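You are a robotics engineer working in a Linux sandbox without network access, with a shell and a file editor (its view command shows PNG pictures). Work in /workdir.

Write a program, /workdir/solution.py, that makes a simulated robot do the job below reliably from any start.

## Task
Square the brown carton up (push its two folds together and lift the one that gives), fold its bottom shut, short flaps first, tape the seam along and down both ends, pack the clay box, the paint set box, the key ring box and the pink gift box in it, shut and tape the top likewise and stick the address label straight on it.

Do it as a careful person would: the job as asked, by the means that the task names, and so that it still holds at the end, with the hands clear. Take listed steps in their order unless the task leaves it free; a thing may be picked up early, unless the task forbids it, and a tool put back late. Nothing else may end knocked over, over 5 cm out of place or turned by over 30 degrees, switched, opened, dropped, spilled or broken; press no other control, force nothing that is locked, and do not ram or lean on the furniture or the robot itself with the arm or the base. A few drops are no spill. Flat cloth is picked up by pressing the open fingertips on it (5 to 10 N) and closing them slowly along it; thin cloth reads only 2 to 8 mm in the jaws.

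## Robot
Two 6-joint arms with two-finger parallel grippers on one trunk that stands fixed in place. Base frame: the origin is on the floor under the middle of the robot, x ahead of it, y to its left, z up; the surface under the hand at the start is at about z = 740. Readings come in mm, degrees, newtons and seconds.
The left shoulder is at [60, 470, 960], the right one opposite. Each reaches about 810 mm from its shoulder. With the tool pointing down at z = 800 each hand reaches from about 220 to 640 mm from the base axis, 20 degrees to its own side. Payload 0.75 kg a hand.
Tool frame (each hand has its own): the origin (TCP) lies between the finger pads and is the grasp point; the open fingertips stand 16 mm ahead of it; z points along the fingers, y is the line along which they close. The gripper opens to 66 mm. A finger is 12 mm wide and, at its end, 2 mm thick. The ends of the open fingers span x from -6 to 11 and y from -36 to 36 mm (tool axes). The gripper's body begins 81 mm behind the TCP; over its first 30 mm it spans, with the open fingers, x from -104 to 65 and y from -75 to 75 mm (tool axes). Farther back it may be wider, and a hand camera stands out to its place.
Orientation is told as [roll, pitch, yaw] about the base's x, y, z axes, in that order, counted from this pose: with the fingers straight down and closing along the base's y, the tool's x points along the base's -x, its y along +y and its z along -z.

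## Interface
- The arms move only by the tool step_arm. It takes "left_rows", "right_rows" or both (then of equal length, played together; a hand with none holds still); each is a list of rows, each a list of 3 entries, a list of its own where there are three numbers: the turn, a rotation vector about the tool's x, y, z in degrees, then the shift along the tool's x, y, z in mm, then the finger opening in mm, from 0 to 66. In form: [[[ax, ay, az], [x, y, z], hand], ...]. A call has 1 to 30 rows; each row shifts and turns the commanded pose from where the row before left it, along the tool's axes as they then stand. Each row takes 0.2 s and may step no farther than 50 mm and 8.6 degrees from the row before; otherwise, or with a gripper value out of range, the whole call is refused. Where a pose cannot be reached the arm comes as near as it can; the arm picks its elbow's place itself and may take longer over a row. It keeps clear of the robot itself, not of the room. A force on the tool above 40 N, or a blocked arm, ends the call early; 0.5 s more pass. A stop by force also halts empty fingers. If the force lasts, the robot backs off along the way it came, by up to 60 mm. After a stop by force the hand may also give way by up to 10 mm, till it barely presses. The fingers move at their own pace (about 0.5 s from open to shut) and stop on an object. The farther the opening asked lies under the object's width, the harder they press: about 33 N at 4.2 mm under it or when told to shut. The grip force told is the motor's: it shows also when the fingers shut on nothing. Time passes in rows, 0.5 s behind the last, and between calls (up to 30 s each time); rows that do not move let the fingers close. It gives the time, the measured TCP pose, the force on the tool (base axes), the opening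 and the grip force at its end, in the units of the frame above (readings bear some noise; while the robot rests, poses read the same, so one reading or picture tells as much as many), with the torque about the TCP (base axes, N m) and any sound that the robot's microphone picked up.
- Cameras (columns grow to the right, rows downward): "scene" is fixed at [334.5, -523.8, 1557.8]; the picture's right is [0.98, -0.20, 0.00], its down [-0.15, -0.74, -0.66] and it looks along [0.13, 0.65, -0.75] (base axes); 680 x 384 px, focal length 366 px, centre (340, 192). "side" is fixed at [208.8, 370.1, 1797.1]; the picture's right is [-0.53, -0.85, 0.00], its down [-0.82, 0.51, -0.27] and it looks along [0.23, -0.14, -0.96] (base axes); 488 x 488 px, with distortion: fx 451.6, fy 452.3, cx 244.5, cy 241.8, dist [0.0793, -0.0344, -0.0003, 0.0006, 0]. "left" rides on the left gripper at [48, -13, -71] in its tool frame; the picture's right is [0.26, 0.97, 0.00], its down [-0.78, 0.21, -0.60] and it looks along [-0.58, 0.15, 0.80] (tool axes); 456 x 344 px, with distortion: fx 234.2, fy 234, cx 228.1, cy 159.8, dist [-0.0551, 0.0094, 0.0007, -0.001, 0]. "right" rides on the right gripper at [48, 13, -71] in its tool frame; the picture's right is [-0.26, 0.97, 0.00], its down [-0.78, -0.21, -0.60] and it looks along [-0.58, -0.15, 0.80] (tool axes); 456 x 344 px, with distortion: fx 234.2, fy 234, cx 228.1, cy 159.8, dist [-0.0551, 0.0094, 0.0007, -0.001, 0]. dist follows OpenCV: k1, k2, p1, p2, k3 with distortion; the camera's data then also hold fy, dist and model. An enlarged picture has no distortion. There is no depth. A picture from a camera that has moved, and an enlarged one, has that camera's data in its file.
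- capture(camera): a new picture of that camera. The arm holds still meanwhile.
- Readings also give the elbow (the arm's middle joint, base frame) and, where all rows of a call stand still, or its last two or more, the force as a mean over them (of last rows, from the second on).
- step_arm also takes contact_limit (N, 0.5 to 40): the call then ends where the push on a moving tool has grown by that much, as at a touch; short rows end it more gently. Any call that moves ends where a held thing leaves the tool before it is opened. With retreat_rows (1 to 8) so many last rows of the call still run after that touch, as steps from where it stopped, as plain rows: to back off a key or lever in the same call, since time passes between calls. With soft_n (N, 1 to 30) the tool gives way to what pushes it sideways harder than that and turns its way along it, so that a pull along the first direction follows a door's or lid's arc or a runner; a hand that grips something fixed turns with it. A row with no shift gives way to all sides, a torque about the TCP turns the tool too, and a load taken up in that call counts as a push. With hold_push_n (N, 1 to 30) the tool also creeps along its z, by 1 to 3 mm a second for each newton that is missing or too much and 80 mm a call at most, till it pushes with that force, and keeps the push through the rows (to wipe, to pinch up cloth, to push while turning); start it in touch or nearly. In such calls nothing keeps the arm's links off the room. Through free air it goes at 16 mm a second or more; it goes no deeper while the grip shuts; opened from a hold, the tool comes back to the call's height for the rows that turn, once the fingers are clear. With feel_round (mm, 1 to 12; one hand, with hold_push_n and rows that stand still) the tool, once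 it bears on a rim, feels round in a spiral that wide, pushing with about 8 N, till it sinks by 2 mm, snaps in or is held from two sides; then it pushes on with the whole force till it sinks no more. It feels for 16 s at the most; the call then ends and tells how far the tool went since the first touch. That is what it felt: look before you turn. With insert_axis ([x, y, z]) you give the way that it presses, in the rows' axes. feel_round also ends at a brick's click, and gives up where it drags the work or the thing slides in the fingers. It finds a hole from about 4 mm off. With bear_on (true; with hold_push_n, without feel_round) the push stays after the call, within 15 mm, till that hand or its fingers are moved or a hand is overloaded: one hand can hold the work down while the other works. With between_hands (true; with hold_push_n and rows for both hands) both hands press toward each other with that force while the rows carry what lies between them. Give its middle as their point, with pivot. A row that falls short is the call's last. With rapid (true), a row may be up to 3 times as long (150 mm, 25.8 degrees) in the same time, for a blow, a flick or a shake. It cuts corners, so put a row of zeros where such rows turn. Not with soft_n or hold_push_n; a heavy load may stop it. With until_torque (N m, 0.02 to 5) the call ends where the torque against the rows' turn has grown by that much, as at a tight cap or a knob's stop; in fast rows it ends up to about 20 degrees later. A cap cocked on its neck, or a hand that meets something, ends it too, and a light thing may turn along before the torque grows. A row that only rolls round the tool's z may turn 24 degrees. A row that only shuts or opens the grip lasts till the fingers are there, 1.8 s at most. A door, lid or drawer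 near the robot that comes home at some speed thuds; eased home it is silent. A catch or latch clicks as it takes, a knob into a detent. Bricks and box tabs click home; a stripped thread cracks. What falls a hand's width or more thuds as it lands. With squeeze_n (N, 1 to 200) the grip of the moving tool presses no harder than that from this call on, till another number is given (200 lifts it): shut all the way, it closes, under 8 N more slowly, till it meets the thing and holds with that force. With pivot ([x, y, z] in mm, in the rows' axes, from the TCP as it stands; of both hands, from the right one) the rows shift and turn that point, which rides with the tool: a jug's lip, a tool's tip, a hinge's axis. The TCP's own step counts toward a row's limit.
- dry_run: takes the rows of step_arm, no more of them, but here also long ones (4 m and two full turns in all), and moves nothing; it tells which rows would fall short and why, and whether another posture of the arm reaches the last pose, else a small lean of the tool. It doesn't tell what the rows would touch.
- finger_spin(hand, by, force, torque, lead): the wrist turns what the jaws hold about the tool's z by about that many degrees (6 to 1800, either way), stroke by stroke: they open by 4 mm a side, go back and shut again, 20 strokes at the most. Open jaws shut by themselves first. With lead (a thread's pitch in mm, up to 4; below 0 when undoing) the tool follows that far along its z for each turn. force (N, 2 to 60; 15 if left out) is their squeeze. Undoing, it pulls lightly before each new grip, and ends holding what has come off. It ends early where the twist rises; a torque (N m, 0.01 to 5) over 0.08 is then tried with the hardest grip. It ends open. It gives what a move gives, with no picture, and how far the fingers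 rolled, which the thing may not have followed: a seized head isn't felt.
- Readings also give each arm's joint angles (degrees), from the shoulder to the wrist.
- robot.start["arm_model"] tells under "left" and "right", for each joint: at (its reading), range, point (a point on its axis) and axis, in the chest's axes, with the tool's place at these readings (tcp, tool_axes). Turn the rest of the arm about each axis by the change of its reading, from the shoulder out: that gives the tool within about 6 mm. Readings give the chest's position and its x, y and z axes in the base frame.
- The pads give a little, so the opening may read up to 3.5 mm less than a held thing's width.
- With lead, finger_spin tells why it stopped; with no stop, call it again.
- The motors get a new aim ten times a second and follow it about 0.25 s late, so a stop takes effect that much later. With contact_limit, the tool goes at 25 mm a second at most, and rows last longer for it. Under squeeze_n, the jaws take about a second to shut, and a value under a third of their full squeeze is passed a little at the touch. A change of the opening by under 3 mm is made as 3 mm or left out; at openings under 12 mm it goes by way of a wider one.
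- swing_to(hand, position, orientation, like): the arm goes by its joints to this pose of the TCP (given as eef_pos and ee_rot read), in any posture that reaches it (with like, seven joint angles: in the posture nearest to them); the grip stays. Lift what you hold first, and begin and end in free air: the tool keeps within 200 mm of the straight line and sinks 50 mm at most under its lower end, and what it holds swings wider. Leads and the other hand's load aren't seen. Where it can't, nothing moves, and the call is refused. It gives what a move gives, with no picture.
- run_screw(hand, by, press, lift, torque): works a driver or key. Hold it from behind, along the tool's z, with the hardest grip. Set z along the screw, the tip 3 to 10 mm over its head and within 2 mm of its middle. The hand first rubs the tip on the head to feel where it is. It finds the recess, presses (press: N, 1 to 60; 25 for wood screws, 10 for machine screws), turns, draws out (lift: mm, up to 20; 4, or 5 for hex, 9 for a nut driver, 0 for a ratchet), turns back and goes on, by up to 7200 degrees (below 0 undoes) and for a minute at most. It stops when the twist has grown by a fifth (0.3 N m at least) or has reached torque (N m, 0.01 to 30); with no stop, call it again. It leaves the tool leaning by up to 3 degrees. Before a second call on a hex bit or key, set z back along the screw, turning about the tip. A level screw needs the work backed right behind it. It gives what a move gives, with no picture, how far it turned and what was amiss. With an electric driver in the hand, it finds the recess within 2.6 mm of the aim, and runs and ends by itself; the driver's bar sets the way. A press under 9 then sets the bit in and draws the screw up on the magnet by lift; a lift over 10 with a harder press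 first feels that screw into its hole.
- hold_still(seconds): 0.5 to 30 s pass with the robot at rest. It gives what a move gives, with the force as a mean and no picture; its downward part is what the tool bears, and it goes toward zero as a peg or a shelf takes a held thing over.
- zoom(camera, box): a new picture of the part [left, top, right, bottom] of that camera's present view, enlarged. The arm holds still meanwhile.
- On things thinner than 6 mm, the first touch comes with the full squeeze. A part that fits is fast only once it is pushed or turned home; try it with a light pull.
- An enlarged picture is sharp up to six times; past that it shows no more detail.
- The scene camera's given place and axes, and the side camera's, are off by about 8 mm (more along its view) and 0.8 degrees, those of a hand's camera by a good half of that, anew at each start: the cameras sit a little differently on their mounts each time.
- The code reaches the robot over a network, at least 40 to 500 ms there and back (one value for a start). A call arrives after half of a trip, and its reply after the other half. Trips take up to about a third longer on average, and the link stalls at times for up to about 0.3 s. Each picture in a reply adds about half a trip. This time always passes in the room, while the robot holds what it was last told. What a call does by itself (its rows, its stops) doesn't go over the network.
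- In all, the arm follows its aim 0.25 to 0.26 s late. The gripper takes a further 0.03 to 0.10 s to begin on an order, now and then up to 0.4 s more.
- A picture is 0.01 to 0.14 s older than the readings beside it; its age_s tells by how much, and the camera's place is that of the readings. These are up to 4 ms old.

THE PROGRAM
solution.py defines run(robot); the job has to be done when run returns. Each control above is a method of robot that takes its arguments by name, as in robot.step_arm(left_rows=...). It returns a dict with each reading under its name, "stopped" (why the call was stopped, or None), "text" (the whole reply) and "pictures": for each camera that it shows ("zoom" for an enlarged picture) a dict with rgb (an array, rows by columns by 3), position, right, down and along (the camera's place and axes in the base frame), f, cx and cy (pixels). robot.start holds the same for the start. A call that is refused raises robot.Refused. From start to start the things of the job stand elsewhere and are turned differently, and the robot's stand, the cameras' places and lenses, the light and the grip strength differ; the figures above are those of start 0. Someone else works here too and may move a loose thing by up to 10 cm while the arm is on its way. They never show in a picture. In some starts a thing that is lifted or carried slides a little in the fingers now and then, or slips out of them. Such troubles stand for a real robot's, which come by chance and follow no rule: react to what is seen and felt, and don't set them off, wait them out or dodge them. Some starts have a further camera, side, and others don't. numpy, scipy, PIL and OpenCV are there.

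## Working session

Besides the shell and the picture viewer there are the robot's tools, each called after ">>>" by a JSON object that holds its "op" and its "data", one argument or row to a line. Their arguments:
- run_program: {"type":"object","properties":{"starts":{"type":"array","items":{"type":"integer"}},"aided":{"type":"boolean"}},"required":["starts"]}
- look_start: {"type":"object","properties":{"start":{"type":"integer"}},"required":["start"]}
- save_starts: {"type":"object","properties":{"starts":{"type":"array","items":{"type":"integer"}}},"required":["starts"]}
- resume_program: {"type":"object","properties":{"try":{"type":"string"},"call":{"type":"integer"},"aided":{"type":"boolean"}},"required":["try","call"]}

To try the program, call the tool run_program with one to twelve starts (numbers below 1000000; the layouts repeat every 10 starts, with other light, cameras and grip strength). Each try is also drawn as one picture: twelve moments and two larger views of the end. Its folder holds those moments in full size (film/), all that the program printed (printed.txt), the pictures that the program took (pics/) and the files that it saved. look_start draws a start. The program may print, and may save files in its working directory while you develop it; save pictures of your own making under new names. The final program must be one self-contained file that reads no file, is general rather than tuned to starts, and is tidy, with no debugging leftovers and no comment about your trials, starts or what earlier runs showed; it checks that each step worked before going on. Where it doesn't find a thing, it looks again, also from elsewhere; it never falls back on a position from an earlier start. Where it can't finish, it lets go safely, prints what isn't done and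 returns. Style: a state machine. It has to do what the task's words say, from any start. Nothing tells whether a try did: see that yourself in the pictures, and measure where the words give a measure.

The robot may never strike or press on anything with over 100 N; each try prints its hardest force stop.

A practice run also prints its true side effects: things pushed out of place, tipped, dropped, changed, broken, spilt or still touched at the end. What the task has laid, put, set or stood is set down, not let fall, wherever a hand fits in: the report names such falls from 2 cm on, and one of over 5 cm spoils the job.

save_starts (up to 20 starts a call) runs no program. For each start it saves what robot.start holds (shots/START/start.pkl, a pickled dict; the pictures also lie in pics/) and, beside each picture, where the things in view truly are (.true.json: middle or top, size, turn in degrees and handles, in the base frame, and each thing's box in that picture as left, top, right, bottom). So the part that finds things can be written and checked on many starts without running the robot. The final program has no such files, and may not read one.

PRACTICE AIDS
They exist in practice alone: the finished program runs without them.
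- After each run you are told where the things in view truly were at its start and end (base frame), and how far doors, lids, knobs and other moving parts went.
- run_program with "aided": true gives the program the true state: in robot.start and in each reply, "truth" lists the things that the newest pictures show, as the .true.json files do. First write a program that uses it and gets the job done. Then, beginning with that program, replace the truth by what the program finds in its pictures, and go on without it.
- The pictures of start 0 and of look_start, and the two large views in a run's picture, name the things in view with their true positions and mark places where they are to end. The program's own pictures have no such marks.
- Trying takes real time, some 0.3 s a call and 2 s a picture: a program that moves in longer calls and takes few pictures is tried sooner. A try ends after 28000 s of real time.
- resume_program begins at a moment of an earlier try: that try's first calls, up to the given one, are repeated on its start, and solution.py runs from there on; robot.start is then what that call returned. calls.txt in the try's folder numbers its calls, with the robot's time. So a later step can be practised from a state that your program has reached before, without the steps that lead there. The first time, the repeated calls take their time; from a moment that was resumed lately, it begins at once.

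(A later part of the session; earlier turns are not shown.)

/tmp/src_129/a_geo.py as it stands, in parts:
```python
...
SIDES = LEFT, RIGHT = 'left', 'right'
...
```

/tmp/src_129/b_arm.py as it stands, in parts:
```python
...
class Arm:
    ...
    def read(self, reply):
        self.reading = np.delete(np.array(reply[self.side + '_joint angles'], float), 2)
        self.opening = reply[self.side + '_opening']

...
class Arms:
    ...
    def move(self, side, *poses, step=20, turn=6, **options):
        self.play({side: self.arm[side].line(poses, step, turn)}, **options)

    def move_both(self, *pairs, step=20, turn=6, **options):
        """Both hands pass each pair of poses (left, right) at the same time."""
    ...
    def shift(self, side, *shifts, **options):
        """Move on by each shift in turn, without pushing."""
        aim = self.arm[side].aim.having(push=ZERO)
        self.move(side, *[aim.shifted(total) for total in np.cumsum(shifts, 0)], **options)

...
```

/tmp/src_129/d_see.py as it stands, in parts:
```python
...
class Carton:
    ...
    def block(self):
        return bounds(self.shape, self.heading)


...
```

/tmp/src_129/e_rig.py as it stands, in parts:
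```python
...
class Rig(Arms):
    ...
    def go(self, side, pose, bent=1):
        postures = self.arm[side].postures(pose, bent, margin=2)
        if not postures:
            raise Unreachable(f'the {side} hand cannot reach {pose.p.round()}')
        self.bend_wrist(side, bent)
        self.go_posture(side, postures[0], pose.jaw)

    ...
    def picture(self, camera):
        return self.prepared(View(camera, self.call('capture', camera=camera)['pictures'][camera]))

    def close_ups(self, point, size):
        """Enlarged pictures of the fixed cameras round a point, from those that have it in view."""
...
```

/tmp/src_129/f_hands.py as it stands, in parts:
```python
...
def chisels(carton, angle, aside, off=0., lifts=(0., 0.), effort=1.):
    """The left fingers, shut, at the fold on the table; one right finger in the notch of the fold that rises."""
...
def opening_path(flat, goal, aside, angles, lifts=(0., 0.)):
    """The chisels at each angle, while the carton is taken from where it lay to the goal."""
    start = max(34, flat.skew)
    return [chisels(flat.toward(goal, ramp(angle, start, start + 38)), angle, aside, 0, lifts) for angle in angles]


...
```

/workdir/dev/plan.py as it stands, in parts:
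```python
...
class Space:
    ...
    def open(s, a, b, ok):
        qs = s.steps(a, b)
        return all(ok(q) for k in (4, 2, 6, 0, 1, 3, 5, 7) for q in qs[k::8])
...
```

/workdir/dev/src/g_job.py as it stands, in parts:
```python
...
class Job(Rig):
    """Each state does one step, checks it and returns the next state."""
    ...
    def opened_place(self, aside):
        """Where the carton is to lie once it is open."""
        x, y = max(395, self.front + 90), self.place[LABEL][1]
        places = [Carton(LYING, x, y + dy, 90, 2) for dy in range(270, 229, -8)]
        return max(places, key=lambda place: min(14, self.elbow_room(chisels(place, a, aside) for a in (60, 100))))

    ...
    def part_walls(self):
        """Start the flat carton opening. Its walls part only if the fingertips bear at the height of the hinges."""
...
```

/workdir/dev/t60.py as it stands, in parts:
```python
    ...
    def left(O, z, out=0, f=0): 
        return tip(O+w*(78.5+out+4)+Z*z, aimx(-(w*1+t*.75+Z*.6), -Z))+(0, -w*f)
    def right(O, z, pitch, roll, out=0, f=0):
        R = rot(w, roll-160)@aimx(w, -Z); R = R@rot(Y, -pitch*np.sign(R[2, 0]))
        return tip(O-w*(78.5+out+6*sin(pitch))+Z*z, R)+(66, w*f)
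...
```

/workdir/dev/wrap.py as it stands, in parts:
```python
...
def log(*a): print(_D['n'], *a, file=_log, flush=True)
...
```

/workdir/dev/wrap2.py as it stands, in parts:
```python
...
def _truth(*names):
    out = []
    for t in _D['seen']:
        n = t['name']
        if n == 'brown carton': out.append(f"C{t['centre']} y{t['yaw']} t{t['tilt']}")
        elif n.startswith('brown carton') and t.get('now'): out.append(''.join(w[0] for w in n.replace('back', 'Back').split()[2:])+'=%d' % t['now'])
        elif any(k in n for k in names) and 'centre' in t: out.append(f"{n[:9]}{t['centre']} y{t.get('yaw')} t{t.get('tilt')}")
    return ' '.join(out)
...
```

```bash
cd /workdir; cp dev/clean_129.py solution.py; for s in 108 95; do echo == $s; n=$(grep -n "FAILED put_box" runs/131_start$s/log.txt | head -1 | cut -d: -f1); sed -n "$((n-11)),$((n+1))p" runs/131_start$s/log.txt | cut -c1-110; done; echo == 948;  awk '/STATE take_box/{t++} t==3&&/ l e/{print}' runs/131_start948/log.txt | head -6 | cut -c1-80; echo == 88; awk '/STATE square/{f=1} f' runs/131_start88/log.txt | head -42 | cut -c1-150
```

```text
== 108
343 STATE take_box t 697.1 tries 0
346    fit 1 [393.7 376.5 169.2 748.4] doubt [0.7 0.4 0.6 2.1] share 0.95 59
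346    note paint set box [393.7 376.5 169.2 748.4] [392.0, 372.0, 763.0] 169.0
348   L1865 l e[-3.4  0.5 -3.3] o55.7 F[ 2 -1  5] q[131  25]
349    fit 1 [396.5 376.  169.2 746.9] doubt [0.5 0.3 0.6 0.7] share 0.97 102
350   L1871 l e[-4.   1.4  0.2] o55.8 F[-14   3  25] q[131  18]
351   L1873 l e[-3.4  1.8 -2.5] o55.7 F[-2  0 -4] q[131  18]
352   L1876 l e[-3.   1.2 -2.2] o39.4 F[-2  2 -1] q[131  18]
353   L1880 l e[-3.   1.3 -6.1] o40.2 F[-1  0 -9] q[129  29]
353 STATE put_box t 711.0 tries 0
354 !! step_arm Stopped stopped in row 1 (left hand): the held thing left the tool; the commanded pose is now 
354 FAILED put_box Stopped('stopped in row 1 (left hand): the held thing left the tool; the commanded pose is 
354 STATE recover t 711.0 tries 0
== 95
335    note paint set box [461.4 492.3 173.  749. ] [458.0, 494.0, 763.0] -7.0
337   L1865 l e[ 0.9  1.8 -1. ] o55.4 F[2 1 3] q[117  31]
338    fit 1 [459.7 492.  173.7 747.9] doubt [1.3 0.4 0.7 0.8] share 1.00 77
339   L1871 l e[ 0.7  1.3 -0.3] o55.7 F[1 0 7] q[118  24]
340   L1875 l e[ 1.1  1.3 -0.2] o55.4 F[-1  1  7] q[118  24]
341   L1875 l e[ 1.2  0.5 -0.1] o55.7 F[-2  0  5] q[118  24]
342   L1875 l e[ 0.7  0.4 -0.5] o55.4 F[1 2 7] q[118  24]
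343   L1876 l e[ 0.9 -3.  -0.5] o39.1 F[ 1 -1  8] q[118  24]
344   L1880 l e[ 0.5 -0.8  1.3] o29.4 F[ 0  0 -6] q[117  34]
344 STATE put_box t 684.7 tries 0
345 !! step_arm Stopped stopped in row 1 (left hand): the held thing left the tool; the commanded pose is now 
345 FAILED put_box Stopped('stopped in row 1 (left hand): the held thing left the tool; the commanded pose is 
345 STATE recover t 684.7 tries 0
== 948
351   L1865 l e[-1.1 -0.5 -2.1] o59.8 F[2 0 4] q[131  24]
353   L1871 l e[-2.6 -1.4  1.3] o59.8 F[-11   0  19] q[131  18]
354   L1873 l e[-0.2 -0.8  0.4] o59.8 F[ 4  0 -6] q[131  18]
355   L1876 l e[-0.6 -1.   0.3] o42.8 F[ 2 -1 -2] q[131  18]
356   L1880 l e[-2.4 -0.2 -2.1] o42.8 F[ 0  0 -8] q[130  29]
358   L1891 l e[-1.5  0.5  2.4] o42.8 F[ 2 -2  3] q[75 54]
== 88
79 STATE square t 133.2 tries 0
82   L1397 l e[-1.7  0.4  0.6] o0.0 F[-2  2  4] q[127  28] r e[0.  0.1 0.4] o66.0 F[1 1 4] q[110  33]
83   L1398 l e[-0.3 -0.8  1.4] o0.0 F[-2  2  5] q[126  28] r e[-0.4 -0.6  1.3] o66.0 F[-2 -4 20] q[110  31]
84   L1401 l e[ 0.3 -0.6 -0.3] o0.0 F[-3  4  5] q[126  28] r e[ 0.1 -1.4 -2.7] o66.0 F[-5 -5  4] q[110  31]
85   L1402 r e[1.1 2.2 1.5] o66.0 F[ 2  2 -5] q[110  32]
86   L1402 l e[-0.4 -1.5  1.2] o0.0 F[ 8 -2 -6] q[126  28] r e[-1.2  0.3  1.7] o66.0 F[ 4  4 -6] q[110  32]
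87   L1402 l e[-1.1 -0.8 -0.9] o0.0 F[ 0 -2  4] q[126  28] r e[-1.7  0.1 -1. ] o66.0 F[-5 -5  3] q[110  32]
88   L1403 l e[ 0.1  5.9 -0.2] o0.0 F[-6 12  9] q[126  28] r e[-2.8  2.9 -1.4] o66.0 F[-3 -8  6] q[108  32]
89   L1407 l e[-3.2 -0.5 -0. ] o0.0 F[ 1 16  0] q[126  28] r e[-4.5  1.8 -2.2] o66.0 F[ 8 -8 -6] q[109  33]
90   L1409 l e[-3.8  0.  -0.8] o0.0 F[-1 14 -3] q[126  28] r e[-5.3  1.6 -2.5] o66.0 F[ 7 -8 -3] q[112  34]
90    table_error [-2.  -2.3]
92   L1428 l e[11.8 17.8 -4.4] o0.0 F[ 0 14  4] q[116  33] r e[ 4.9 -5.8  3.1] o65.1 F[ -9 -16  20] q[104  41]
93   L1429 l e[-0.  -2.5  1.7] o0.0 F[ 8 -3 -3] q[125  49]
94   L1430 r e[ -6.9   1.2 -13.5] o66.0 F[ 7  7 -3] q[104  40]
95   L1431 r e[-0.6  0.7 -0.2] o66.0 F[ 8  5 -4] q[114  44]
96   L1432 r e[-2.   0.3  0.8] o66.0 F[ 3  2 -5] q[114  52]
96 STATE slide t 177.7 tries 0
102    fit 4 [416.  130.3  82.8  71.    0.    0.    0.    0. ] doubt [0.2 0.5 0.2 0.3] share 0.32 188
102    fit 4 [420.3 163.4  82.7  43.1   0.    0.    0.    0. ] doubt [0.6 2.3 0.1 0.3] share 0.40 257
108    fit 8 [416.4 132.8  82.8  70.1   0.    0.    0.    0. ] doubt [0.2 0.4 0.1 0.2] share 0.25 288
108    fit 8 [416.4 132.8  82.8  70.1   0.    0.    0.    0. ] doubt [0.2 0.4 0.1 0.2] share 0.25 288
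114    fit 12 [416.3 132.6  82.8  74.3   0.    0.    0.    0. ] doubt [0.2 0.4 0.1 0.2] share 0.22 392
114    fit 12 [416.4 132.8  82.7  70.1   0.    0.    0.    0. ] doubt [0.2 0.4 0.1 0.2] share 0.22 386
114    truth C[420.0, 194.0, 742.0] y-98.0 t0 Bw=137 lw=42 lbf=0 rw=42
114 FAILED slide Trouble('the carton is not to be seen') 
114 STATE recover t 196.8 tries 0
115   L2017 r e[ 1.5 -0.1 -1.9] o66.0 F[-7 -1 -1] q[87 90]
116   L2017 l e[ 0.9  0.6 -2.8] o66.0 F[1 0 2] q[86 88]
118 STATE slide t 210.0 tries 1
124    fit 4 [415.9 132.   82.8  70.4   0.    0.    0.    0. ] doubt [0.2 0.5 0.2 0.3] share 0.32 187
124    fit 4 [421.1 170.9  82.7  43.    0.    0.    0.    0. ] doubt [0.5 2.3 0.1 0.3] share 0.43 271
130    fit 8 [416.4 133.9  82.7  73.7   0.    0.    0.    0. ] doubt [0.2 0.4 0.1 0.2] share 0.26 309
130    fit 8 [416.2 134.3  82.6  69.6   0.    0.    0.    0. ] doubt [0.2 0.4 0.1 0.2] share 0.31 369
136    fit 12 [416.2 134.   82.7  73.6   0.    0.    0.    0. ] doubt [0.2 0.4 0.1 0.2] share 0.25 455
136    fit 12 [416.3 134.3  82.6  69.5   0.    0.    0.    0. ] doubt [0.2 0.4 0.1 0.2] share 0.26 465
136    truth C[420.0, 194.0, 742.0] y-98.0 t0 Bw=137 lw=42 lbf=0 rw=42
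136 FAILED slide Trouble('the carton is not to be seen') 
136 STATE recover t 230.0 tries 0
137   L2017 r e[-1.  -1.  -0.6] o66.0 F[-6 -1 -1] q[87 91]
138   L2017 l e[ 1.5  3.7 -1.9] o66.0 F[-3  0  1] q[86 88]
140 STATE slide t 243.1 tries 2
146    fit 4 [416.1 132.4  82.8  70.2   0.    0.    0.    0. ] doubt [0.2 0.5 0.2 0.3] share 0.36 213
```

```bash
cd /workdir; sed -n '/    def slide/,/def true_up/p' dev/src/g_job.py
```

```text
    def slide(self):
        """Drag the flat carton to where both hands have room at its folds."""
        flat = self.see_carton(*[self.carton.folded(skew=skew) for skew in (2, 25, 50, 75)])
        if flat.skew > 56:
            return self.stand_up
        opened = {aside: self.opened_place(aside) for aside in (0, -15, -30)}

        def room(place, aside):
            return self.room_to_open(place, opened[aside], aside)

        self.aside = max(opened, key=lambda aside: min(room(flat, aside), 10) + aside / 30)
        if room(flat, self.aside) > 5 or flat.skew > 18 or self.drags == 3:
            return self.square
        places = [(Carton(LYING, x, flat.centre[1] + dy, turn, 2), aside) for aside in (0, -30) for turn in (82, 90, 98)
                  for x in np.arange(max(345, self.front + 30), flat.centre[0] + 15, 12) for dy in range(-36, 37, 9)]
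        goal, aside = max(places, key=lambda place: min(room(*place), 16)
                          - norm((place[0].numbers - flat.numbers)[:3] * (1, 1, 2)) / 60)
        if room(goal, aside) < room(flat, self.aside) + 3:
            return self.square
        for side, pose in zip(SIDES, pressers(flat, 0, 60)):
            self.go(side, pose)
        self.move_both(pressers(flat, 0, 8), pressers(flat, 10), step=8)
        self.move_both(pressers(flat.toward(goal, .1), 10, 0, flat), pressers(goal, 10, 0, flat), step=5, turn=1)
        self.move_both(pressers(goal, 0, 3), pressers(goal, 0, 60), step=12)
        self.expect(goal)
        self.drags += 1
        return self.slide

    def chisel_edges(self):
        return np.array([self.arm[side].point(edge) for side, edge in zip(SIDES, CHISEL_EDGES)])

    def part_walls(self):
        """Start the flat carton opening. Its walls part only if the fingertips bear at the height of the hinges."""
        flat, aside = self.carton, self.aside

        def span():
            return norm(np.subtract(*self.chisel_edges()))

        def let_go(complaint):
            self.move_both(chisels(flat, 2, aside, 2, lifts, 0), chisels(flat, 2, aside, 7, lifts + 60, 0), step=8)
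            raise Trouble(complaint)

        self.move_both(chisels(flat, 2, aside, 7, (8, 2), 0), step=12)
        self.move_both(chisels(flat, 2, aside, 7, (-4, -12), 0), step=2.5)
        self.table_error = self.chisel_edges()[:, 2] - TABLE - (1.9, .5)
        lifts = self.table_error + (0, (-.4, -1.6, .8)[self.tries % 3])
        self.move_both(chisels(flat, 2, aside, 7, lifts + (2, 3), 0), chisels(flat, 2, aside, 6, lifts, 0), step=3)
        self.settle(*SIDES, within=1)
        self.move_both(chisels(flat, 2, aside, -2.5, lifts, 0), chisels(flat, 2, aside, -2.5, lifts, .3), step=2)
        if span() < LENGTH + WIDTH - 7:
            let_go('a fingertip has missed its fold')
        effort = min(1.4, 1.2 + self.tries / 10)
        self.move_both(chisels(flat, 2, aside, 0, lifts, effort))
        closed = span()
        self.move_both(*[chisels(flat, angle, aside, 0, lifts, np.interp(angle, (10, 21), (effort, 1)))
                         for angle in (2.5, 3, 3.5, *range(4, 22))])
        if closed < LENGTH + WIDTH - 12 or not 3 < closed - span() < 16:
            self.move_both(*[chisels(flat, angle, aside, 0, lifts, .3 + angle / 60) for angle in range(20, 1, -2)])
            let_go('the walls did not part')

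    def square(self):
        """Push the folds together, lift the one that gives, and bend the walls past square so that they stay open."""
        flat, goal, aside = self.carton, self.opened_place(self.aside), self.aside
        first, self.drags = flat.skew if flat.skew > 7 else 2, 0
        for side, pose in zip(SIDES, chisels(flat, first, aside, 7, (60, 60), 0)):
            self.go(side, pose)
        if first == 2:
            self.part_walls()
        else:
            lifts = self.table_error + (0, first / 20)
            self.move_both(chisels(flat, first, aside, 7, lifts, 0), step=8)
            self.settle(*SIDES)
            self.move_both(chisels(flat, first, aside, -2, lifts, .3), step=2)
        self.move_both(*opening_path(flat, goal, aside, np.arange(max(first, 20) + 2, 102, 2.5), self.table_error))
        self.shift(LEFT, goal.t * 12 + Z * 12, goal.t * 30 + Z * 60, goal.t * 70 + Z * 70, step=12)
        self.move(RIGHT, *[chisels(goal, angle, aside)[1] for angle in (*range(104, 133, 4), *range(128, 99, -4))])
        self.move(RIGHT, *[chisels(goal, angle, aside, 2, (0, -3), 0)[1] for angle in range(96, 71, -3)], step=4)
        self.shift(RIGHT, Z * 50 - goal.t * 40)
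        self.expect(goal.folded(skew=74))
        return self.slide

    def stand_up(self):
        """Pinch the top wall by its bottom flap and tip the tube on end, bottom up."""
        lying = self.carton
        goal = Carton(UPTURNED, max(385, self.front + 60), 32, 108, lying.skew)
        start = lying.point(70 - WIDTH * cos(lying.skew), -47, TABLE + CARD + WIDTH * sin(lying.skew) + CARD / 2)
        end = goal.point(70 - WIDTH / 2 * cos(goal.skew), WIDTH / 2 * sin(goal.skew) + CARD / 2, goal.short_hinge - 1)

        def hand(point, pitch, jaw, carton=lying):
            return placed(point, axes_zx(carton.w * cos(pitch) - Z * sin(pitch), carton.t), jaw)

        self.park(RIGHT)
        self.go(LEFT, hand(start - lying.w * 110 + Z * 60, 18, 44))
        way = (95, 18), (22, 15), (0, 7)
        self.move(LEFT, *[hand(start - lying.w * back, pitch, 44) for back, pitch in way], step=12)
        self.grip(LEFT, 0)
        check(1 < self.left.opening < 8, 'the wall is not between the fingers')
        self.expect(goal, lying, lying.folded(skew=35))
        path = []
        for share in np.linspace(0, 1, 18):
            pitch = 7 + 83 * share
            point = (start + (end - start) * share) * (1, 1, 0) + Z * (TABLE + 14 + 172 * sin(pitch) + 150 * cos(pitch))
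            path.append(hand(point, pitch, 0, lying.toward(goal, share)))
        self.move(LEFT, *path, step=12, turn=4)
        self.move(LEFT, hand(end, 90, 0, goal), step=4)
        self.grip(LEFT, 24)
        self.move(LEFT, hand(end + Z * 40, 90, 24, goal),
                  placed(end + Z * 100 + goal.t * 20, axes_zx(leaning(goal.t, 20), goal.t)), step=10)
        return self.true_up

    def true_up(self):
```

```bash
cd /workdir; sed -n '/^def chisels/,/^def [a-bd-z]/p' dev/src/f_hands.py | head -40; sed -n '/^def opening_path/,/^$/p' dev/src/f_hands.py; sed -n '/^def locate_carton/,/^$/p' dev/src/d_see.py; python3 - <<'E'
import glob,re,numpy as np
rows=[]
for d in sorted(glob.glob('/workdir/runs/1[23][13478]_start*')):
    try: L=open(d+'/log.txt').read().split('\n')
    except: continue
    for i,l in enumerate(L):
        if 'table_error' in l and i+8<len(L) and ' l e' in L[i+1] and ' r e' in L[i+1] and 'STATE slide' in L[i+6]:
            f=lambda s:[[float(x) for x in m.split()] for m in re.findall(r'[eF]\[(.*?)\]',s)]
            a=f(L[i+1]); b=f(L[i+3]); t=[x for x in L[i:i+16] if 'truth' in x]
            rows.append((d[14:].replace('start',''),a,b,t[0].split('truth')[1][:52] if t else ''))
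A=np.array([np.r_[r[1][0],r[1][2],r[1][3],r[2][0]] for r in rows])
print(len(rows)); print('mean',A.mean(0).round(1)); print('sd  ',A.std(0).round(1))
for k in np.argsort(A[:,-1])[:7]: print(rows[k][0],A[k].tolist(),rows[k][3])
print('layout 8'); 
for k,r in enumerate(rows):
    if r[0].endswith('8'): print(r[0],A[k].tolist(),r[3])
E
```

```text
def chisels(carton, angle, aside, off=0., lifts=(0., 0.), effort=1.):
    """The left fingers, shut, at the fold on the table; one right finger in the notch of the fold that rises."""
    def by_angle(angles, values):
        return np.interp(angle, angles, values)

    square = rot(Z, carton.heading - 90)
    along = carton.t * by_angle((20, 35, 60, 90, 104, 115), (17, 9, 6, 2.5, 2, 0)) * effort
    down = Z * by_angle((15, 35, 60, 90, 130), (0, 3, 9, 14, 12)) * effort
    notch = carton.point(-LENGTH / 2 - WIDTH * cos(angle) - 1.5 * sin(angle) - off, aside,
                         TABLE + CARD + WIDTH * sin(angle) + lifts[1])
    return (placed(carton.point(LENGTH / 2 + off, aside, TABLE + by_angle((20, 30, 60), (2.5, 5.5, 9.5)) + lifts[0]),
                   square @ rot(X, -by_angle((65, 100), (28, 41))) @ DOWN, 0, -along, spot=CHISEL_EDGES[0]),
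            placed(notch, square @ rot(X, by_angle((8, 45, 90), (15, 40, 45))) @ DOWN, 66, along - down,
                   spot=CHISEL_EDGES[1]))


def opening_path(flat, goal, aside, angles, lifts=(0., 0.)):
def opening_path(flat, goal, aside, angles, lifts=(0., 0.)):
    """The chisels at each angle, while the carton is taken from where it lay to the goal."""
    start = max(34, flat.skew)
    return [chisels(flat.toward(goal, ramp(angle, start, start + 38)), angle, aside, 0, lifts) for angle in angles]

def locate_carton(views, guesses):
    """Find the carton near the first of several guesses, or near the best of the others. All have the same stance."""
    stance = guesses[0].stance
    spread = (15, 15, 8, 10, .1, .1, .1, .1) if stance == LYING else (15, 15, 8, 8, 20, 20, 20, 20)

53
mean [ 10.2  14.9  -3.5   5.1  -6.1   2.1  -8.5 -14.7  17.   -5.5   3.4  -5.7]
sd   [1.1 1.2 1.3 1.4 0.8 0.6 1.4 1.2 1.3 1.  1.6 3.3]
123_94 [9.7, 17.4, -5.7, 6.3, -6.1, 2.4, -11.0, -18.0, 20.0, -5.1, 1.2, -15.8]  C[391.0, 10.0, 742.0] y-90.0 t0 Bw=106 lw=73 rw=73
127_92 [10.2, 14.1, -4.1, 6.7, -7.9, 1.3, -8.0, -15.0, 17.0, -5.4, 0.1, -14.8]  C[403.0, -6.0, 742.0] y-91.0 t0 Bw=107 lw=72 rw=72
121_96 [9.5, 14.8, -4.9, 5.1, -6.2, 2.3, -8.0, -13.0, 17.0, -5.5, -1.3, -14.7]  C[403.0, 15.0, 742.0] y-91.0 t0 Bw=113 lw=66 rw=66
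124_92 [10.0, 13.6, -3.4, 6.5, -7.6, 1.6, -9.0, -15.0, 17.0, -5.7, -0.4, -13.9]  C[408.0, 3.0, 742.0] y-91.0 t0 Bw=108 lw=71 rw=71
131_88 [11.8, 17.8, -4.4, 4.9, -5.8, 3.1, -9.0, -16.0, 20.0, -6.9, 1.2, -13.5]  C[420.0, 194.0, 742.0] y-98.0 t0 Bw=137 lw=42 lbf=0
121_98 [12.5, 11.3, 0.3, 6.1, -7.6, 1.6, -8.0, -14.0, 17.0, -5.6, -0.3, -13.1]  C[388.0, -8.0, 742.0] y-90.0 t0 Bw=107 rw=72 lw=72 
123_99 [10.0, 15.6, -4.2, 5.1, -5.8, 2.5, -8.0, -16.0, 17.0, -6.3, 5.1, -6.4]  C[387.0, -6.0, 742.0] y-89.0 t0 Bw=107 lw=72 rw=72
layout 8
121_108 [10.2, 13.8, -2.4, 8.0, -7.6, 1.9, -8.0, -15.0, 18.0, -4.7, 2.5, -4.9]  C[382.0, -16.0, 742.0] y-91.0 t0 Bw=109 lw=70 rw=70
121_98 [12.5, 11.3, 0.3, 6.1, -7.6, 1.6, -8.0, -14.0, 17.0, -5.6, -0.3, -13.1]  C[388.0, -8.0, 742.0] y-90.0 t0 Bw=107 rw=72 lw=72 
124_108 [11.3, 14.4, -4.5, 5.5, -6.3, 1.7, -8.0, -14.0, 16.0, -3.6, 3.7, -1.2]  C[390.0, -17.0, 742.0] y-92.0 t0 Bw=114 rw=65 lw=65
124_118 [9.8, 14.9, -5.0, 5.1, -5.6, 0.9, -7.0, -14.0, 15.0, -1.8, 2.3, -1.1]  C[393.0, -17.0, 742.0] y-92.0 t0 Bw=114 lw=65 rw=65
124_88 [9.7, 14.3, -4.7, 5.0, -7.8, 2.1, -8.0, -15.0, 18.0, -4.9, 2.0, -3.1]  C[384.0, -10.0, 742.0] y-91.0 t0 Bw=110 lw=69 rw=69
124_98 [11.4, 15.1, -4.3, 6.1, -6.6, 1.0, -7.0, -14.0, 16.0, -6.4, 3.7, -3.6]  C[385.0, -15.0, 742.0] y-91.0 t0 Bw=107 lbf=0 lw=72
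127_98 [10.9, 14.8, -3.8, 6.2, -7.4, 1.9, -8.0, -13.0, 17.0, -4.7, 2.8, -4.6]  C[385.0, -17.0, 742.0] y-90.0 t0 Bw=107 lw=72 rw=72
131_108 [9.5, 14.3, -4.5, 5.5, -6.5, 1.4, -7.0, -14.0, 15.0, -4.0, 4.3, -2.5]  C[386.0, -7.0, 742.0] y-91.0 t0 Bw=110 lw=69 rw=69
131_88 [11.8, 17.8, -4.4, 4.9, -5.8, 3.1, -9.0, -16.0, 20.0, -6.9, 1.2, -13.5]  C[420.0, 194.0, 742.0] y-98.0 t0 Bw=137 lw=42 lbf=0
131_948 [13.0, 15.8, -3.3, 6.6, -6.5, 1.7, -8.0, -15.0, 17.0, -5.3, 3.8, -3.6]  C[386.0, -5.0, 742.0] y-91.0 t0 Bw=110 lw=69 rw=69
```

```bash
cd /workdir; grep -n "def locate_carton" -A17 dev/src/d_see.py | tail -13; cat > /tmp/x_sq.py <<'E'
MAXFAIL=0
STOP='stand_up'
def _tr(s,tag):
    s.picture('scene'); print(tag,_truth()[:60],'r e',(s.right.pose.p-s.right.aim.p).round(1))
def square(self):
    flat, goal, aside = self.carton, self.opened_place(self.aside), self.aside
    first, self.drags = 2, 0
    for side, pose in zip(SIDES, chisels(flat, first, aside, 7, (60, 60), 0)):
        self.go(side, pose)
    self.part_walls()
    self.move_both(*opening_path(flat, goal, aside, np.arange(max(first, 20) + 2, 102, 2.5), self.table_error))
    print('l e',(self.left.pose.p-self.left.aim.p).round(1)); _tr(self,'opened')
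    self.shift(LEFT, goal.t * 12 + Z * 12, goal.t * 30 + Z * 60, goal.t * 70 + Z * 70, step=12)
    _tr(self,'left gone')
    self.close_ups(goal.block.centre+Z*60, 520)
    for part in (range(104,117,4),range(120,133,4),range(128,115,-4),range(112,99,-4)):
        self.move(RIGHT, *[chisels(goal, angle, aside)[1] for angle in part]); _tr(self,str(part))
    raise _Halt
Job.square=square
E
cd dev; ./mk.sh wrap.py wrap2.py /tmp/x_sq.py; ls /workdir/runs/131_start88/ck*square*
```

```text
376-    def model(x):
377-        return Carton(stance, *x).shape
378-
379-    def fitted(some):
380-        starts = [guess.numbers + np.eye(8)[2] * turn for guess in some for turn in (0, -8, 8, -18, 18)]
381-        return fit(views, model, search(views, model, starts, kraft, 130, 9), spread, kraft, (16, 12, 8, 5, 3, 3))
382-
383-    results = [fitted(some) for some in (guesses[:1], guesses[1:]) if some]
384-    return max(results, key=lambda result: result.share + .04 * (result is results[0]))
385-
386-
387-def room_taken(name, x):
388-    """The block that a thing takes up; the label's includes its feeder."""
/workdir/runs/131_start88/ck_79_square_133.2.pkl
```

>>> {"op": "resume_program", "data": {
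  "try": "131_start88",
  "call": 79,
  "aided": true
}}

```text
start 88: the program ran to its end; ended at 214 s after 54 calls; force stops 0; side effects: carton right is still touched; picture: runs/132_start88/film.png
truly, at the start (base frame, mm): brown carton middle [380.0, 100.0, 742.0], turned -90.0 degrees; clay box middle [383.0, 292.0, 765.0], turned 176.0 degrees; brown carton inside top [335.0, 100.0, 818.0], turned -90.0 degrees; paint set box middle [392.0, 372.0, 763.0], turned 169.0 degrees; key ring box middle [402.0, 451.0, 761.0], turned 179.0 degrees; pink gift box middle [412.0, 531.0, 767.0], turned 166.0 degrees; address label middle [419.0, -250.0, 815.0], turned -90.0 degrees; order ware board middle [402.0, 411.0, 744.0], turned 173.0 degrees; brown carton back bottom flap middle [291.0, -50.0, 751.0], turned to 0.0 degrees (shut 90.0, open 0.0); brown carton back wall middle [380.0, -50.0, 751.0], turned to 178.0 degrees (shut 90.0, open 0.0); brown carton front bottom flap middle [291.0, 100.0, 742.0], turned to 0.0 degrees (shut 90.0, open 0.0); brown carton left bottom flap middle [295.0, 135.0, 748.0], turned to 0.0 degrees (shut 90.0, open 0.0); brown carton left wall middle [380.0, 135.0, 748.0], turned to 2.0 degrees (shut 90.0, open 0.0); brown carton back top flap middle [469.0, -50.0, 751.0], turned to 0.0 degrees (shut 90.0, open 0.0); brown carton front top flap middle [469.0, 100.0, 742.0], turned to 0.0 degrees (shut 90.0, open 0.0); brown carton left top flap middle [465.0, 135.0, 748.0], turned to 0.0 degrees (shut 90.0, open 0.0)
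truly, at the end (base frame, mm): brown carton middle [389.0, 1.0, 742.0], turned -91.0 degrees; clay box middle [383.0, 292.0, 765.0], turned 176.0 degrees; brown carton inside top [344.0, 2.0, 818.0], turned -91.0 degrees; paint set box middle [392.0, 372.0, 763.0], turned 169.0 degrees; key ring box middle [402.0, 451.0, 761.0], turned 179.0 degrees; pink gift box middle [412.0, 531.0, 767.0], turned 166.0 degrees; address label middle [419.0, -250.0, 815.0], turned -90.0 degrees; brown carton right wall middle [387.0, -94.0, 817.0], turned to 103.0 degrees (shut 90.0, open 0.0); brown carton back wall middle [389.0, 35.0, 892.0], turned to 77.0 degrees (shut 90.0, open 0.0); brown carton right bottom flap middle [302.0, -92.0, 817.0], turned to -0.0 degrees (shut 90.0, open 0.0); brown carton back bottom flap middle [301.0, 36.0, 892.0], turned to 0.0 degrees (shut 90.0, open 0.0); brown carton left wall middle [391.0, 130.0, 816.0], turned to 103.0 degrees (shut 90.0, open 0.0); brown carton left bottom flap middle [306.0, 131.0, 816.0], turned to 0.0 degrees (shut 90.0, open 0.0); brown carton right top flap middle [472.0, -95.0, 817.0], turned to -0.0 degrees (shut 90.0, open 0.0); brown carton back top flap middle [478.0, 33.0, 892.0], turned to 0.0 degrees (shut 90.0, open 0.0); brown carton left top flap middle [476.0, 128.0, 816.0], turned to 0.0 degrees (shut 90.0, open 0.0)
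truly, parts that move: brown carton back bottom flap turns from 90 (shut) to 0 (open) degrees: 0 at the start, 0 to 0 on the way, 0 at the end; brown carton back wall turns from 90 (shut) to 0 (open) degrees: 178 at the start, 45 to 178 on the way, 77 at the end; brown carton front bottom flap turns from 90 (shut) to 0 (open) degrees: 0 at the start, 0 to 1.3 on the way, 1.3 at the end; brown carton left bottom flap turns from 90 (shut) to 0 (open) degrees: 0 at the start, 0 to 0 on the way, 0 at the end; brown carton left wall turns from 90 (shut) to 0 (open) degrees: 2 at the start, 2 to 135 on the way, 103 at the end; brown carton back top flap turns from 90 (shut) to 0 (open) degrees: 0 at the start, 0 to 0 on the way, 0 at the end; brown carton front top flap turns from 90 (shut) to 0 (open) degrees: 0 at the start, 0 to 0.1 on the way, 0.1 at the end; brown carton left top flap turns from 90 (shut) to 0 (open) degrees: 0 at the start, 0 to 0 on the way, 0 at the end
square: the walls did not part
l e [10.9 17.3 -5.6]
opened C[397.0, 5.0, 744.0] y-92.0 t1 lw=98 Bw=81 rw=98 fbf=0 r e [ 6.3 -5.4  2.8]
left gone C[394.0, 6.0, 742.0] y-91.0 t1 Bw=79 rw=100 lw=100 r e [3.5 2.4 1.8]
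range(104, 117, 4) C[394.0, 6.0, 743.0] y-91.0 t1 Bw=62 rw=117 lw=117 r e [2.  2.9 0.4]
range(120, 133, 4) C[389.0, 0.0, 742.0] y-91.0 t0 rw=135 Bw=45 lw=135 fbf=1 r e [ 0.  -1.8 -6.2]
range(128, 115, -4) C[389.0, 0.0, 742.0] y-91.0 t0 rw=120 Bw=60 lw=120 fbf=1 r e [ -2.9   0.3 -12.1]
range(112, 99, -4) C[389.0, 1.0, 742.0] y-91.0 t0 rw=103 Bw=76 lw=103 r e [ -5.6   2.1 -11.1]
ended in slide
```

```bash
cd /workdir; cat > solution.py <<'E'
def run(robot):
    r = robot.start
    print(r['time_s'], r['left_eef_pos'], r['right_eef_pos'], r['right_force'], r['text'][-200:])
    for t in robot.capture(camera='scene')['truth']:
        if t['name'] in ('brown carton', 'brown carton right wall'): print(t['name'], t['centre'], t.get('yaw'), t.get('tilt'), t.get('now'))
    robot.zoom(camera='scene', box=[220, 80, 440, 260])
E
```

```text
(no output)
```

>>> {"op": "resume_program", "data": {
  "try": "131_start88",
  "call": 93,
  "aided": true
}}

```text
start 88: the program ran to its end; ended at 168 s after 2 calls; force stops 0; side effects: carton right is still touched; carton back is still touched; picture: runs/133_start88/film.png
truly, at the start (base frame, mm): brown carton middle [380.0, 100.0, 742.0], turned -90.0 degrees; clay box middle [383.0, 292.0, 765.0], turned 176.0 degrees; brown carton inside top [335.0, 100.0, 818.0], turned -90.0 degrees; paint set box middle [392.0, 372.0, 763.0], turned 169.0 degrees; key ring box middle [402.0, 451.0, 761.0], turned 179.0 degrees; pink gift box middle [412.0, 531.0, 767.0], turned 166.0 degrees; address label middle [419.0, -250.0, 815.0], turned -90.0 degrees; order ware board middle [402.0, 411.0, 744.0], turned 173.0 degrees; brown carton back bottom flap middle [291.0, -50.0, 751.0], turned to 0.0 degrees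 (shut 90.0, open 0.0); brown carton back wall middle [380.0, -50.0, 751.0], turned to 178.0 degrees (shut 90.0, open 0.0); brown carton front bottom flap middle [291.0, 100.0, 742.0], turned to 0.0 degrees (shut 90.0, open 0.0); brown carton left bottom flap middle [295.0, 135.0, 748.0], turned to 0.0 degrees (shut 90.0, open 0.0); brown carton left wall middle [380.0, 135.0, 748.0], turned to 2.0 degrees (shut 90.0, open 0.0); brown carton back top flap middle [469.0, -50.0, 751.0], turned to 0.0 degrees (shut 90.0, open 0.0); brown carton front top flap middle [469.0, 100.0, 742.0], turned to 0.0 degrees (shut 90.0, open 0.0); brown carton left top flap middle [465.0, 135.0, 748.0], turned to 0.0 degrees (shut 90.0, open 0.0)
truly, at the end (base frame, mm): brown carton middle [402.0, 94.0, 742.0], turned -96.0 degrees; clay box middle [383.0, 292.0, 765.0], turned 176.0 degrees; brown carton inside top [358.0, 98.0, 818.0], turned -96.0 degrees; paint set box middle [392.0, 372.0, 763.0], turned 169.0 degrees; key ring box middle [402.0, 451.0, 761.0], turned 179.0 degrees; pink gift box middle [412.0, 531.0, 767.0], turned 166.0 degrees; address label middle [419.0, -250.0, 815.0], turned -90.0 degrees; brown carton back wall middle [395.0, 25.0, 878.0], turned to 117.7 degrees (shut 90.0, open 0.0); brown carton right wall middle [388.0, -52.0, 809.0], turned to 62.3 degrees (shut 90.0, open 0.0); brown carton left bottom flap middle [325.0, 179.0, 811.0], turned to 0.7 degrees (shut 90.0, open 0.0); brown carton right bottom flap middle [303.0, -43.0, 809.0], turned to -0.0 degrees (shut 90.0, open 0.0); brown carton back bottom flap middle [307.0, 34.0, 878.0], turned to 0.0 degrees (shut 90.0, open 0.0); brown carton left wall middle [409.0, 171.0, 811.0], turned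 to 62.3 degrees (shut 90.0, open 0.0); brown carton right top flap middle [472.0, -60.0, 809.0], turned to -0.0 degrees (shut 90.0, open 0.0); brown carton back top flap middle [484.0, 16.0, 878.0], turned to 0.0 degrees (shut 90.0, open 0.0); brown carton left top flap middle [494.0, 162.0, 811.0], turned to 0.0 degrees (shut 90.0, open 0.0)
truly, parts that move: brown carton back bottom flap turns from 90 (shut) to 0 (open) degrees: 0 at the start, 0 to 0 on the way, 0 at the end; brown carton back wall turns from 90 (shut) to 0 (open) degrees: 178 at the start, 81.9 to 178 on the way, 117.7 at the end; brown carton front bottom flap turns from 90 (shut) to 0 (open) degrees: 0 at the start, 0 to 0.6 on the way, 0.6 at the end; brown carton left bottom flap turns from 90 (shut) to 0 (open) degrees: 0 at the start, 0 to 0.7 on the way, 0.7 at the end; brown carton left wall turns from 90 (shut) to 0 (open) degrees: 2 at the start, 2 to 98.2 on the way, 62.3 at the end; brown carton back top flap turns from 90 (shut) to 0 (open) degrees: 0 at the start, 0 to 0 on the way, 0 at the end; brown carton front top flap turns from 90 (shut) to 0 (open) degrees: 0 at the start, 0 to 0.1 on the way, 0.1 at the end; brown carton left top flap turns from 90 (shut) to 0 (open) degrees: 0 at the start, 0 to 0 on the way, 0 at the end
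168.0 [368.4, 236.8, 910.4] [354.9, -70.5, 912.4] [0.2, 0.4, 2.8] 
right_elbow: [179.1, -369.0, 1222.9]
left joints allow a turn about the tool's z of: [150.0, -190.0]
chest position: [-0.1, 0.1, 960.0]
chest axes: [[1.0, 0.0, 0.0], [0.0, 1.0, 0.0], [0.0, 0.0, 1.0]]
brown carton right wall [388.0, -52.0, 809.0] None None 62.3
```

```bash
cd /workdir; cp dev/clean_129.py solution.py
```

```text
(no output)
```

```bash
cd /workdir/dev; ls; diff <(cat /tmp/src_129/g_job.py) src/g_job.py; diff /tmp/src_129/d_see.py src/d_see.py; grep -n "def " src/g_job.py | head -80
```

```text
b.sh
base.py
cal.py
clean_122.py
clean_125.py
clean_129.py
ctl.py
dry.py
dry2.py
dry_extra.py
fitarm.py
fitsag.py
fitsag2.py
fitsag3.py
fold.py
geo.py
gun.py
insp.py
kin.py
l.sh
mk.sh
mos.py
off.py
plan.py
roller.py
s1.py
s10.py
s2.py
s3.py
s4.py
s5.py
s6.py
s7.py
s8.py
s9.py
src
sub.py
t1.py
t10.py
t11.py
t12.py
t13.py
t14.py
t15.py
t16.py
t17.py
t18.py
t19.py
t2.py
t20.py
t21.py
t22.py
t23.py
t24.py
t25.py
t26.py
t27.py
t28.py
t29.py
t3.py
t30.py
t31.py
t32.py
t33.py
t34.py
t35.py
t36.py
t37.py
t38.py
t39.py
t4.py
t40.py
t41.py
t42.py
t43.py
t44.py
t45.py
t46.py
t47.py
t48.py
t49.py
t5.py
t50.py
t51.py
t52.py
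t53.py
t54.py
t55.py
t6.py
t60.py
t61.py
t62.py
t63.py
t64.py
t65.py
t66.py
t67.py
t68.py
t69.py
t7.py
t70.py
t71.py
t72.py
t73.py
t74.py
t8.py
t9.py
tt.py
u1.py
v1.py
v10.py
v11.py
v12.py
v13.py
v14.py
v15.py
v16.py
v2.py
v3.py
v4.py
v5.py
v6.py
v7.py
v8.py
v9.py
vis.py
wrap.py
wrap2.py
579,580c579,581
<                 excess = warmer(view, wall)
<                 gaps += len(excess) > 0 and excess.min() < .65 * np.median(excess)
---
>                 for strip in (wall, carton.point(np.arange(0, 107, 2.)[:, None] * end, 0, carton.top)):
>                     excess = warmer(view, strip)
>                     gaps += len(excess) > 0 and excess.min() < .65 * np.median(excess)
662c663,666
<         self.settle(LEFT)
---
>         if self.reply['left_force'][2] > 9:  # the fingertips have met the board
>             self.shift(LEFT, Z * 3)
>         else:
>             self.settle(LEFT)
16:def check(condition, complaint):
24:    def __init__(self, robot):
47:    def expect(self, carton, *or_else):
51:    def note(self, name, x):
55:    def find(self, name, side, near, reach, views=(), distance=330):
70:    def see_carton(self, *others, sides=SIDES):
89:    def calibrate(self):
113:    def survey(self):
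130:    def elbow_room(self, pairs):
134:    def opened_place(self, aside):
140:    def room_to_open(self, flat, goal, aside):
146:    def slide(self):
153:        def room(place, aside):
174:    def chisel_edges(self):
177:    def part_walls(self):
181:        def span():
184:        def let_go(complaint):
206:    def square(self):
227:    def stand_up(self):
234:        def hand(point, pitch, jaw, carton=lying):
256:    def true_up(self):
278:    def taping_place(self):
289:    def crease(self):
310:    def take_between_hands(self, z, turn):
317:    def release_between_hands(self, z):
322:    def realign(self):
331:    def fold_long_flaps(self):
335:        def hand(side, share, off=-2):
363:    def shut(self):
385:    def hold_gun(self, grasp):
390:    def roll(self, *stops, step=6, turn=2.5):
394:    def roller_height(self):
397:    def see_grasp(self, view, under_way=True):
403:        def model(x):
407:        def fitted(start, sink):
417:    def see_seam(self, first=-100):
431:    def gun_path(self, place, grasp, lift):
439:    def fetch_gun(self):
459:    def carry_gun(self, *stop):
463:    def press_wall(self, end, leans, zigzag, spare):
468:        def press(*stops, step=3):
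493:    def rear_gun(self):
504:    def tape_first_end(self):
514:    def tape_seam(self):
533:    def tape_last_end(self):
543:    def return_gun(self):
561:    def tape_gaps(self):
565:        def warmer(view, spots):
587:    def inspect_tape(self):
596:    def flip(self):
602:        def check_hold():
617:    def spread(self):
633:    def box_grip(self, name):
646:    def take_box(self):
674:    def put_box(self):
692:    def inspect_box(self):
708:    def fetch_label(self):
725:    def label_hand(self, s, height, jaw=0):
731:    def see_label(self):
748:    def lay_label(self):
756:    def press_label(self):
761:        def hand(s, height, push=0):
778:    def withdraw(self, side):
788:    def recover(self):
812:    def let_go(self):
821:    def run(self):
```

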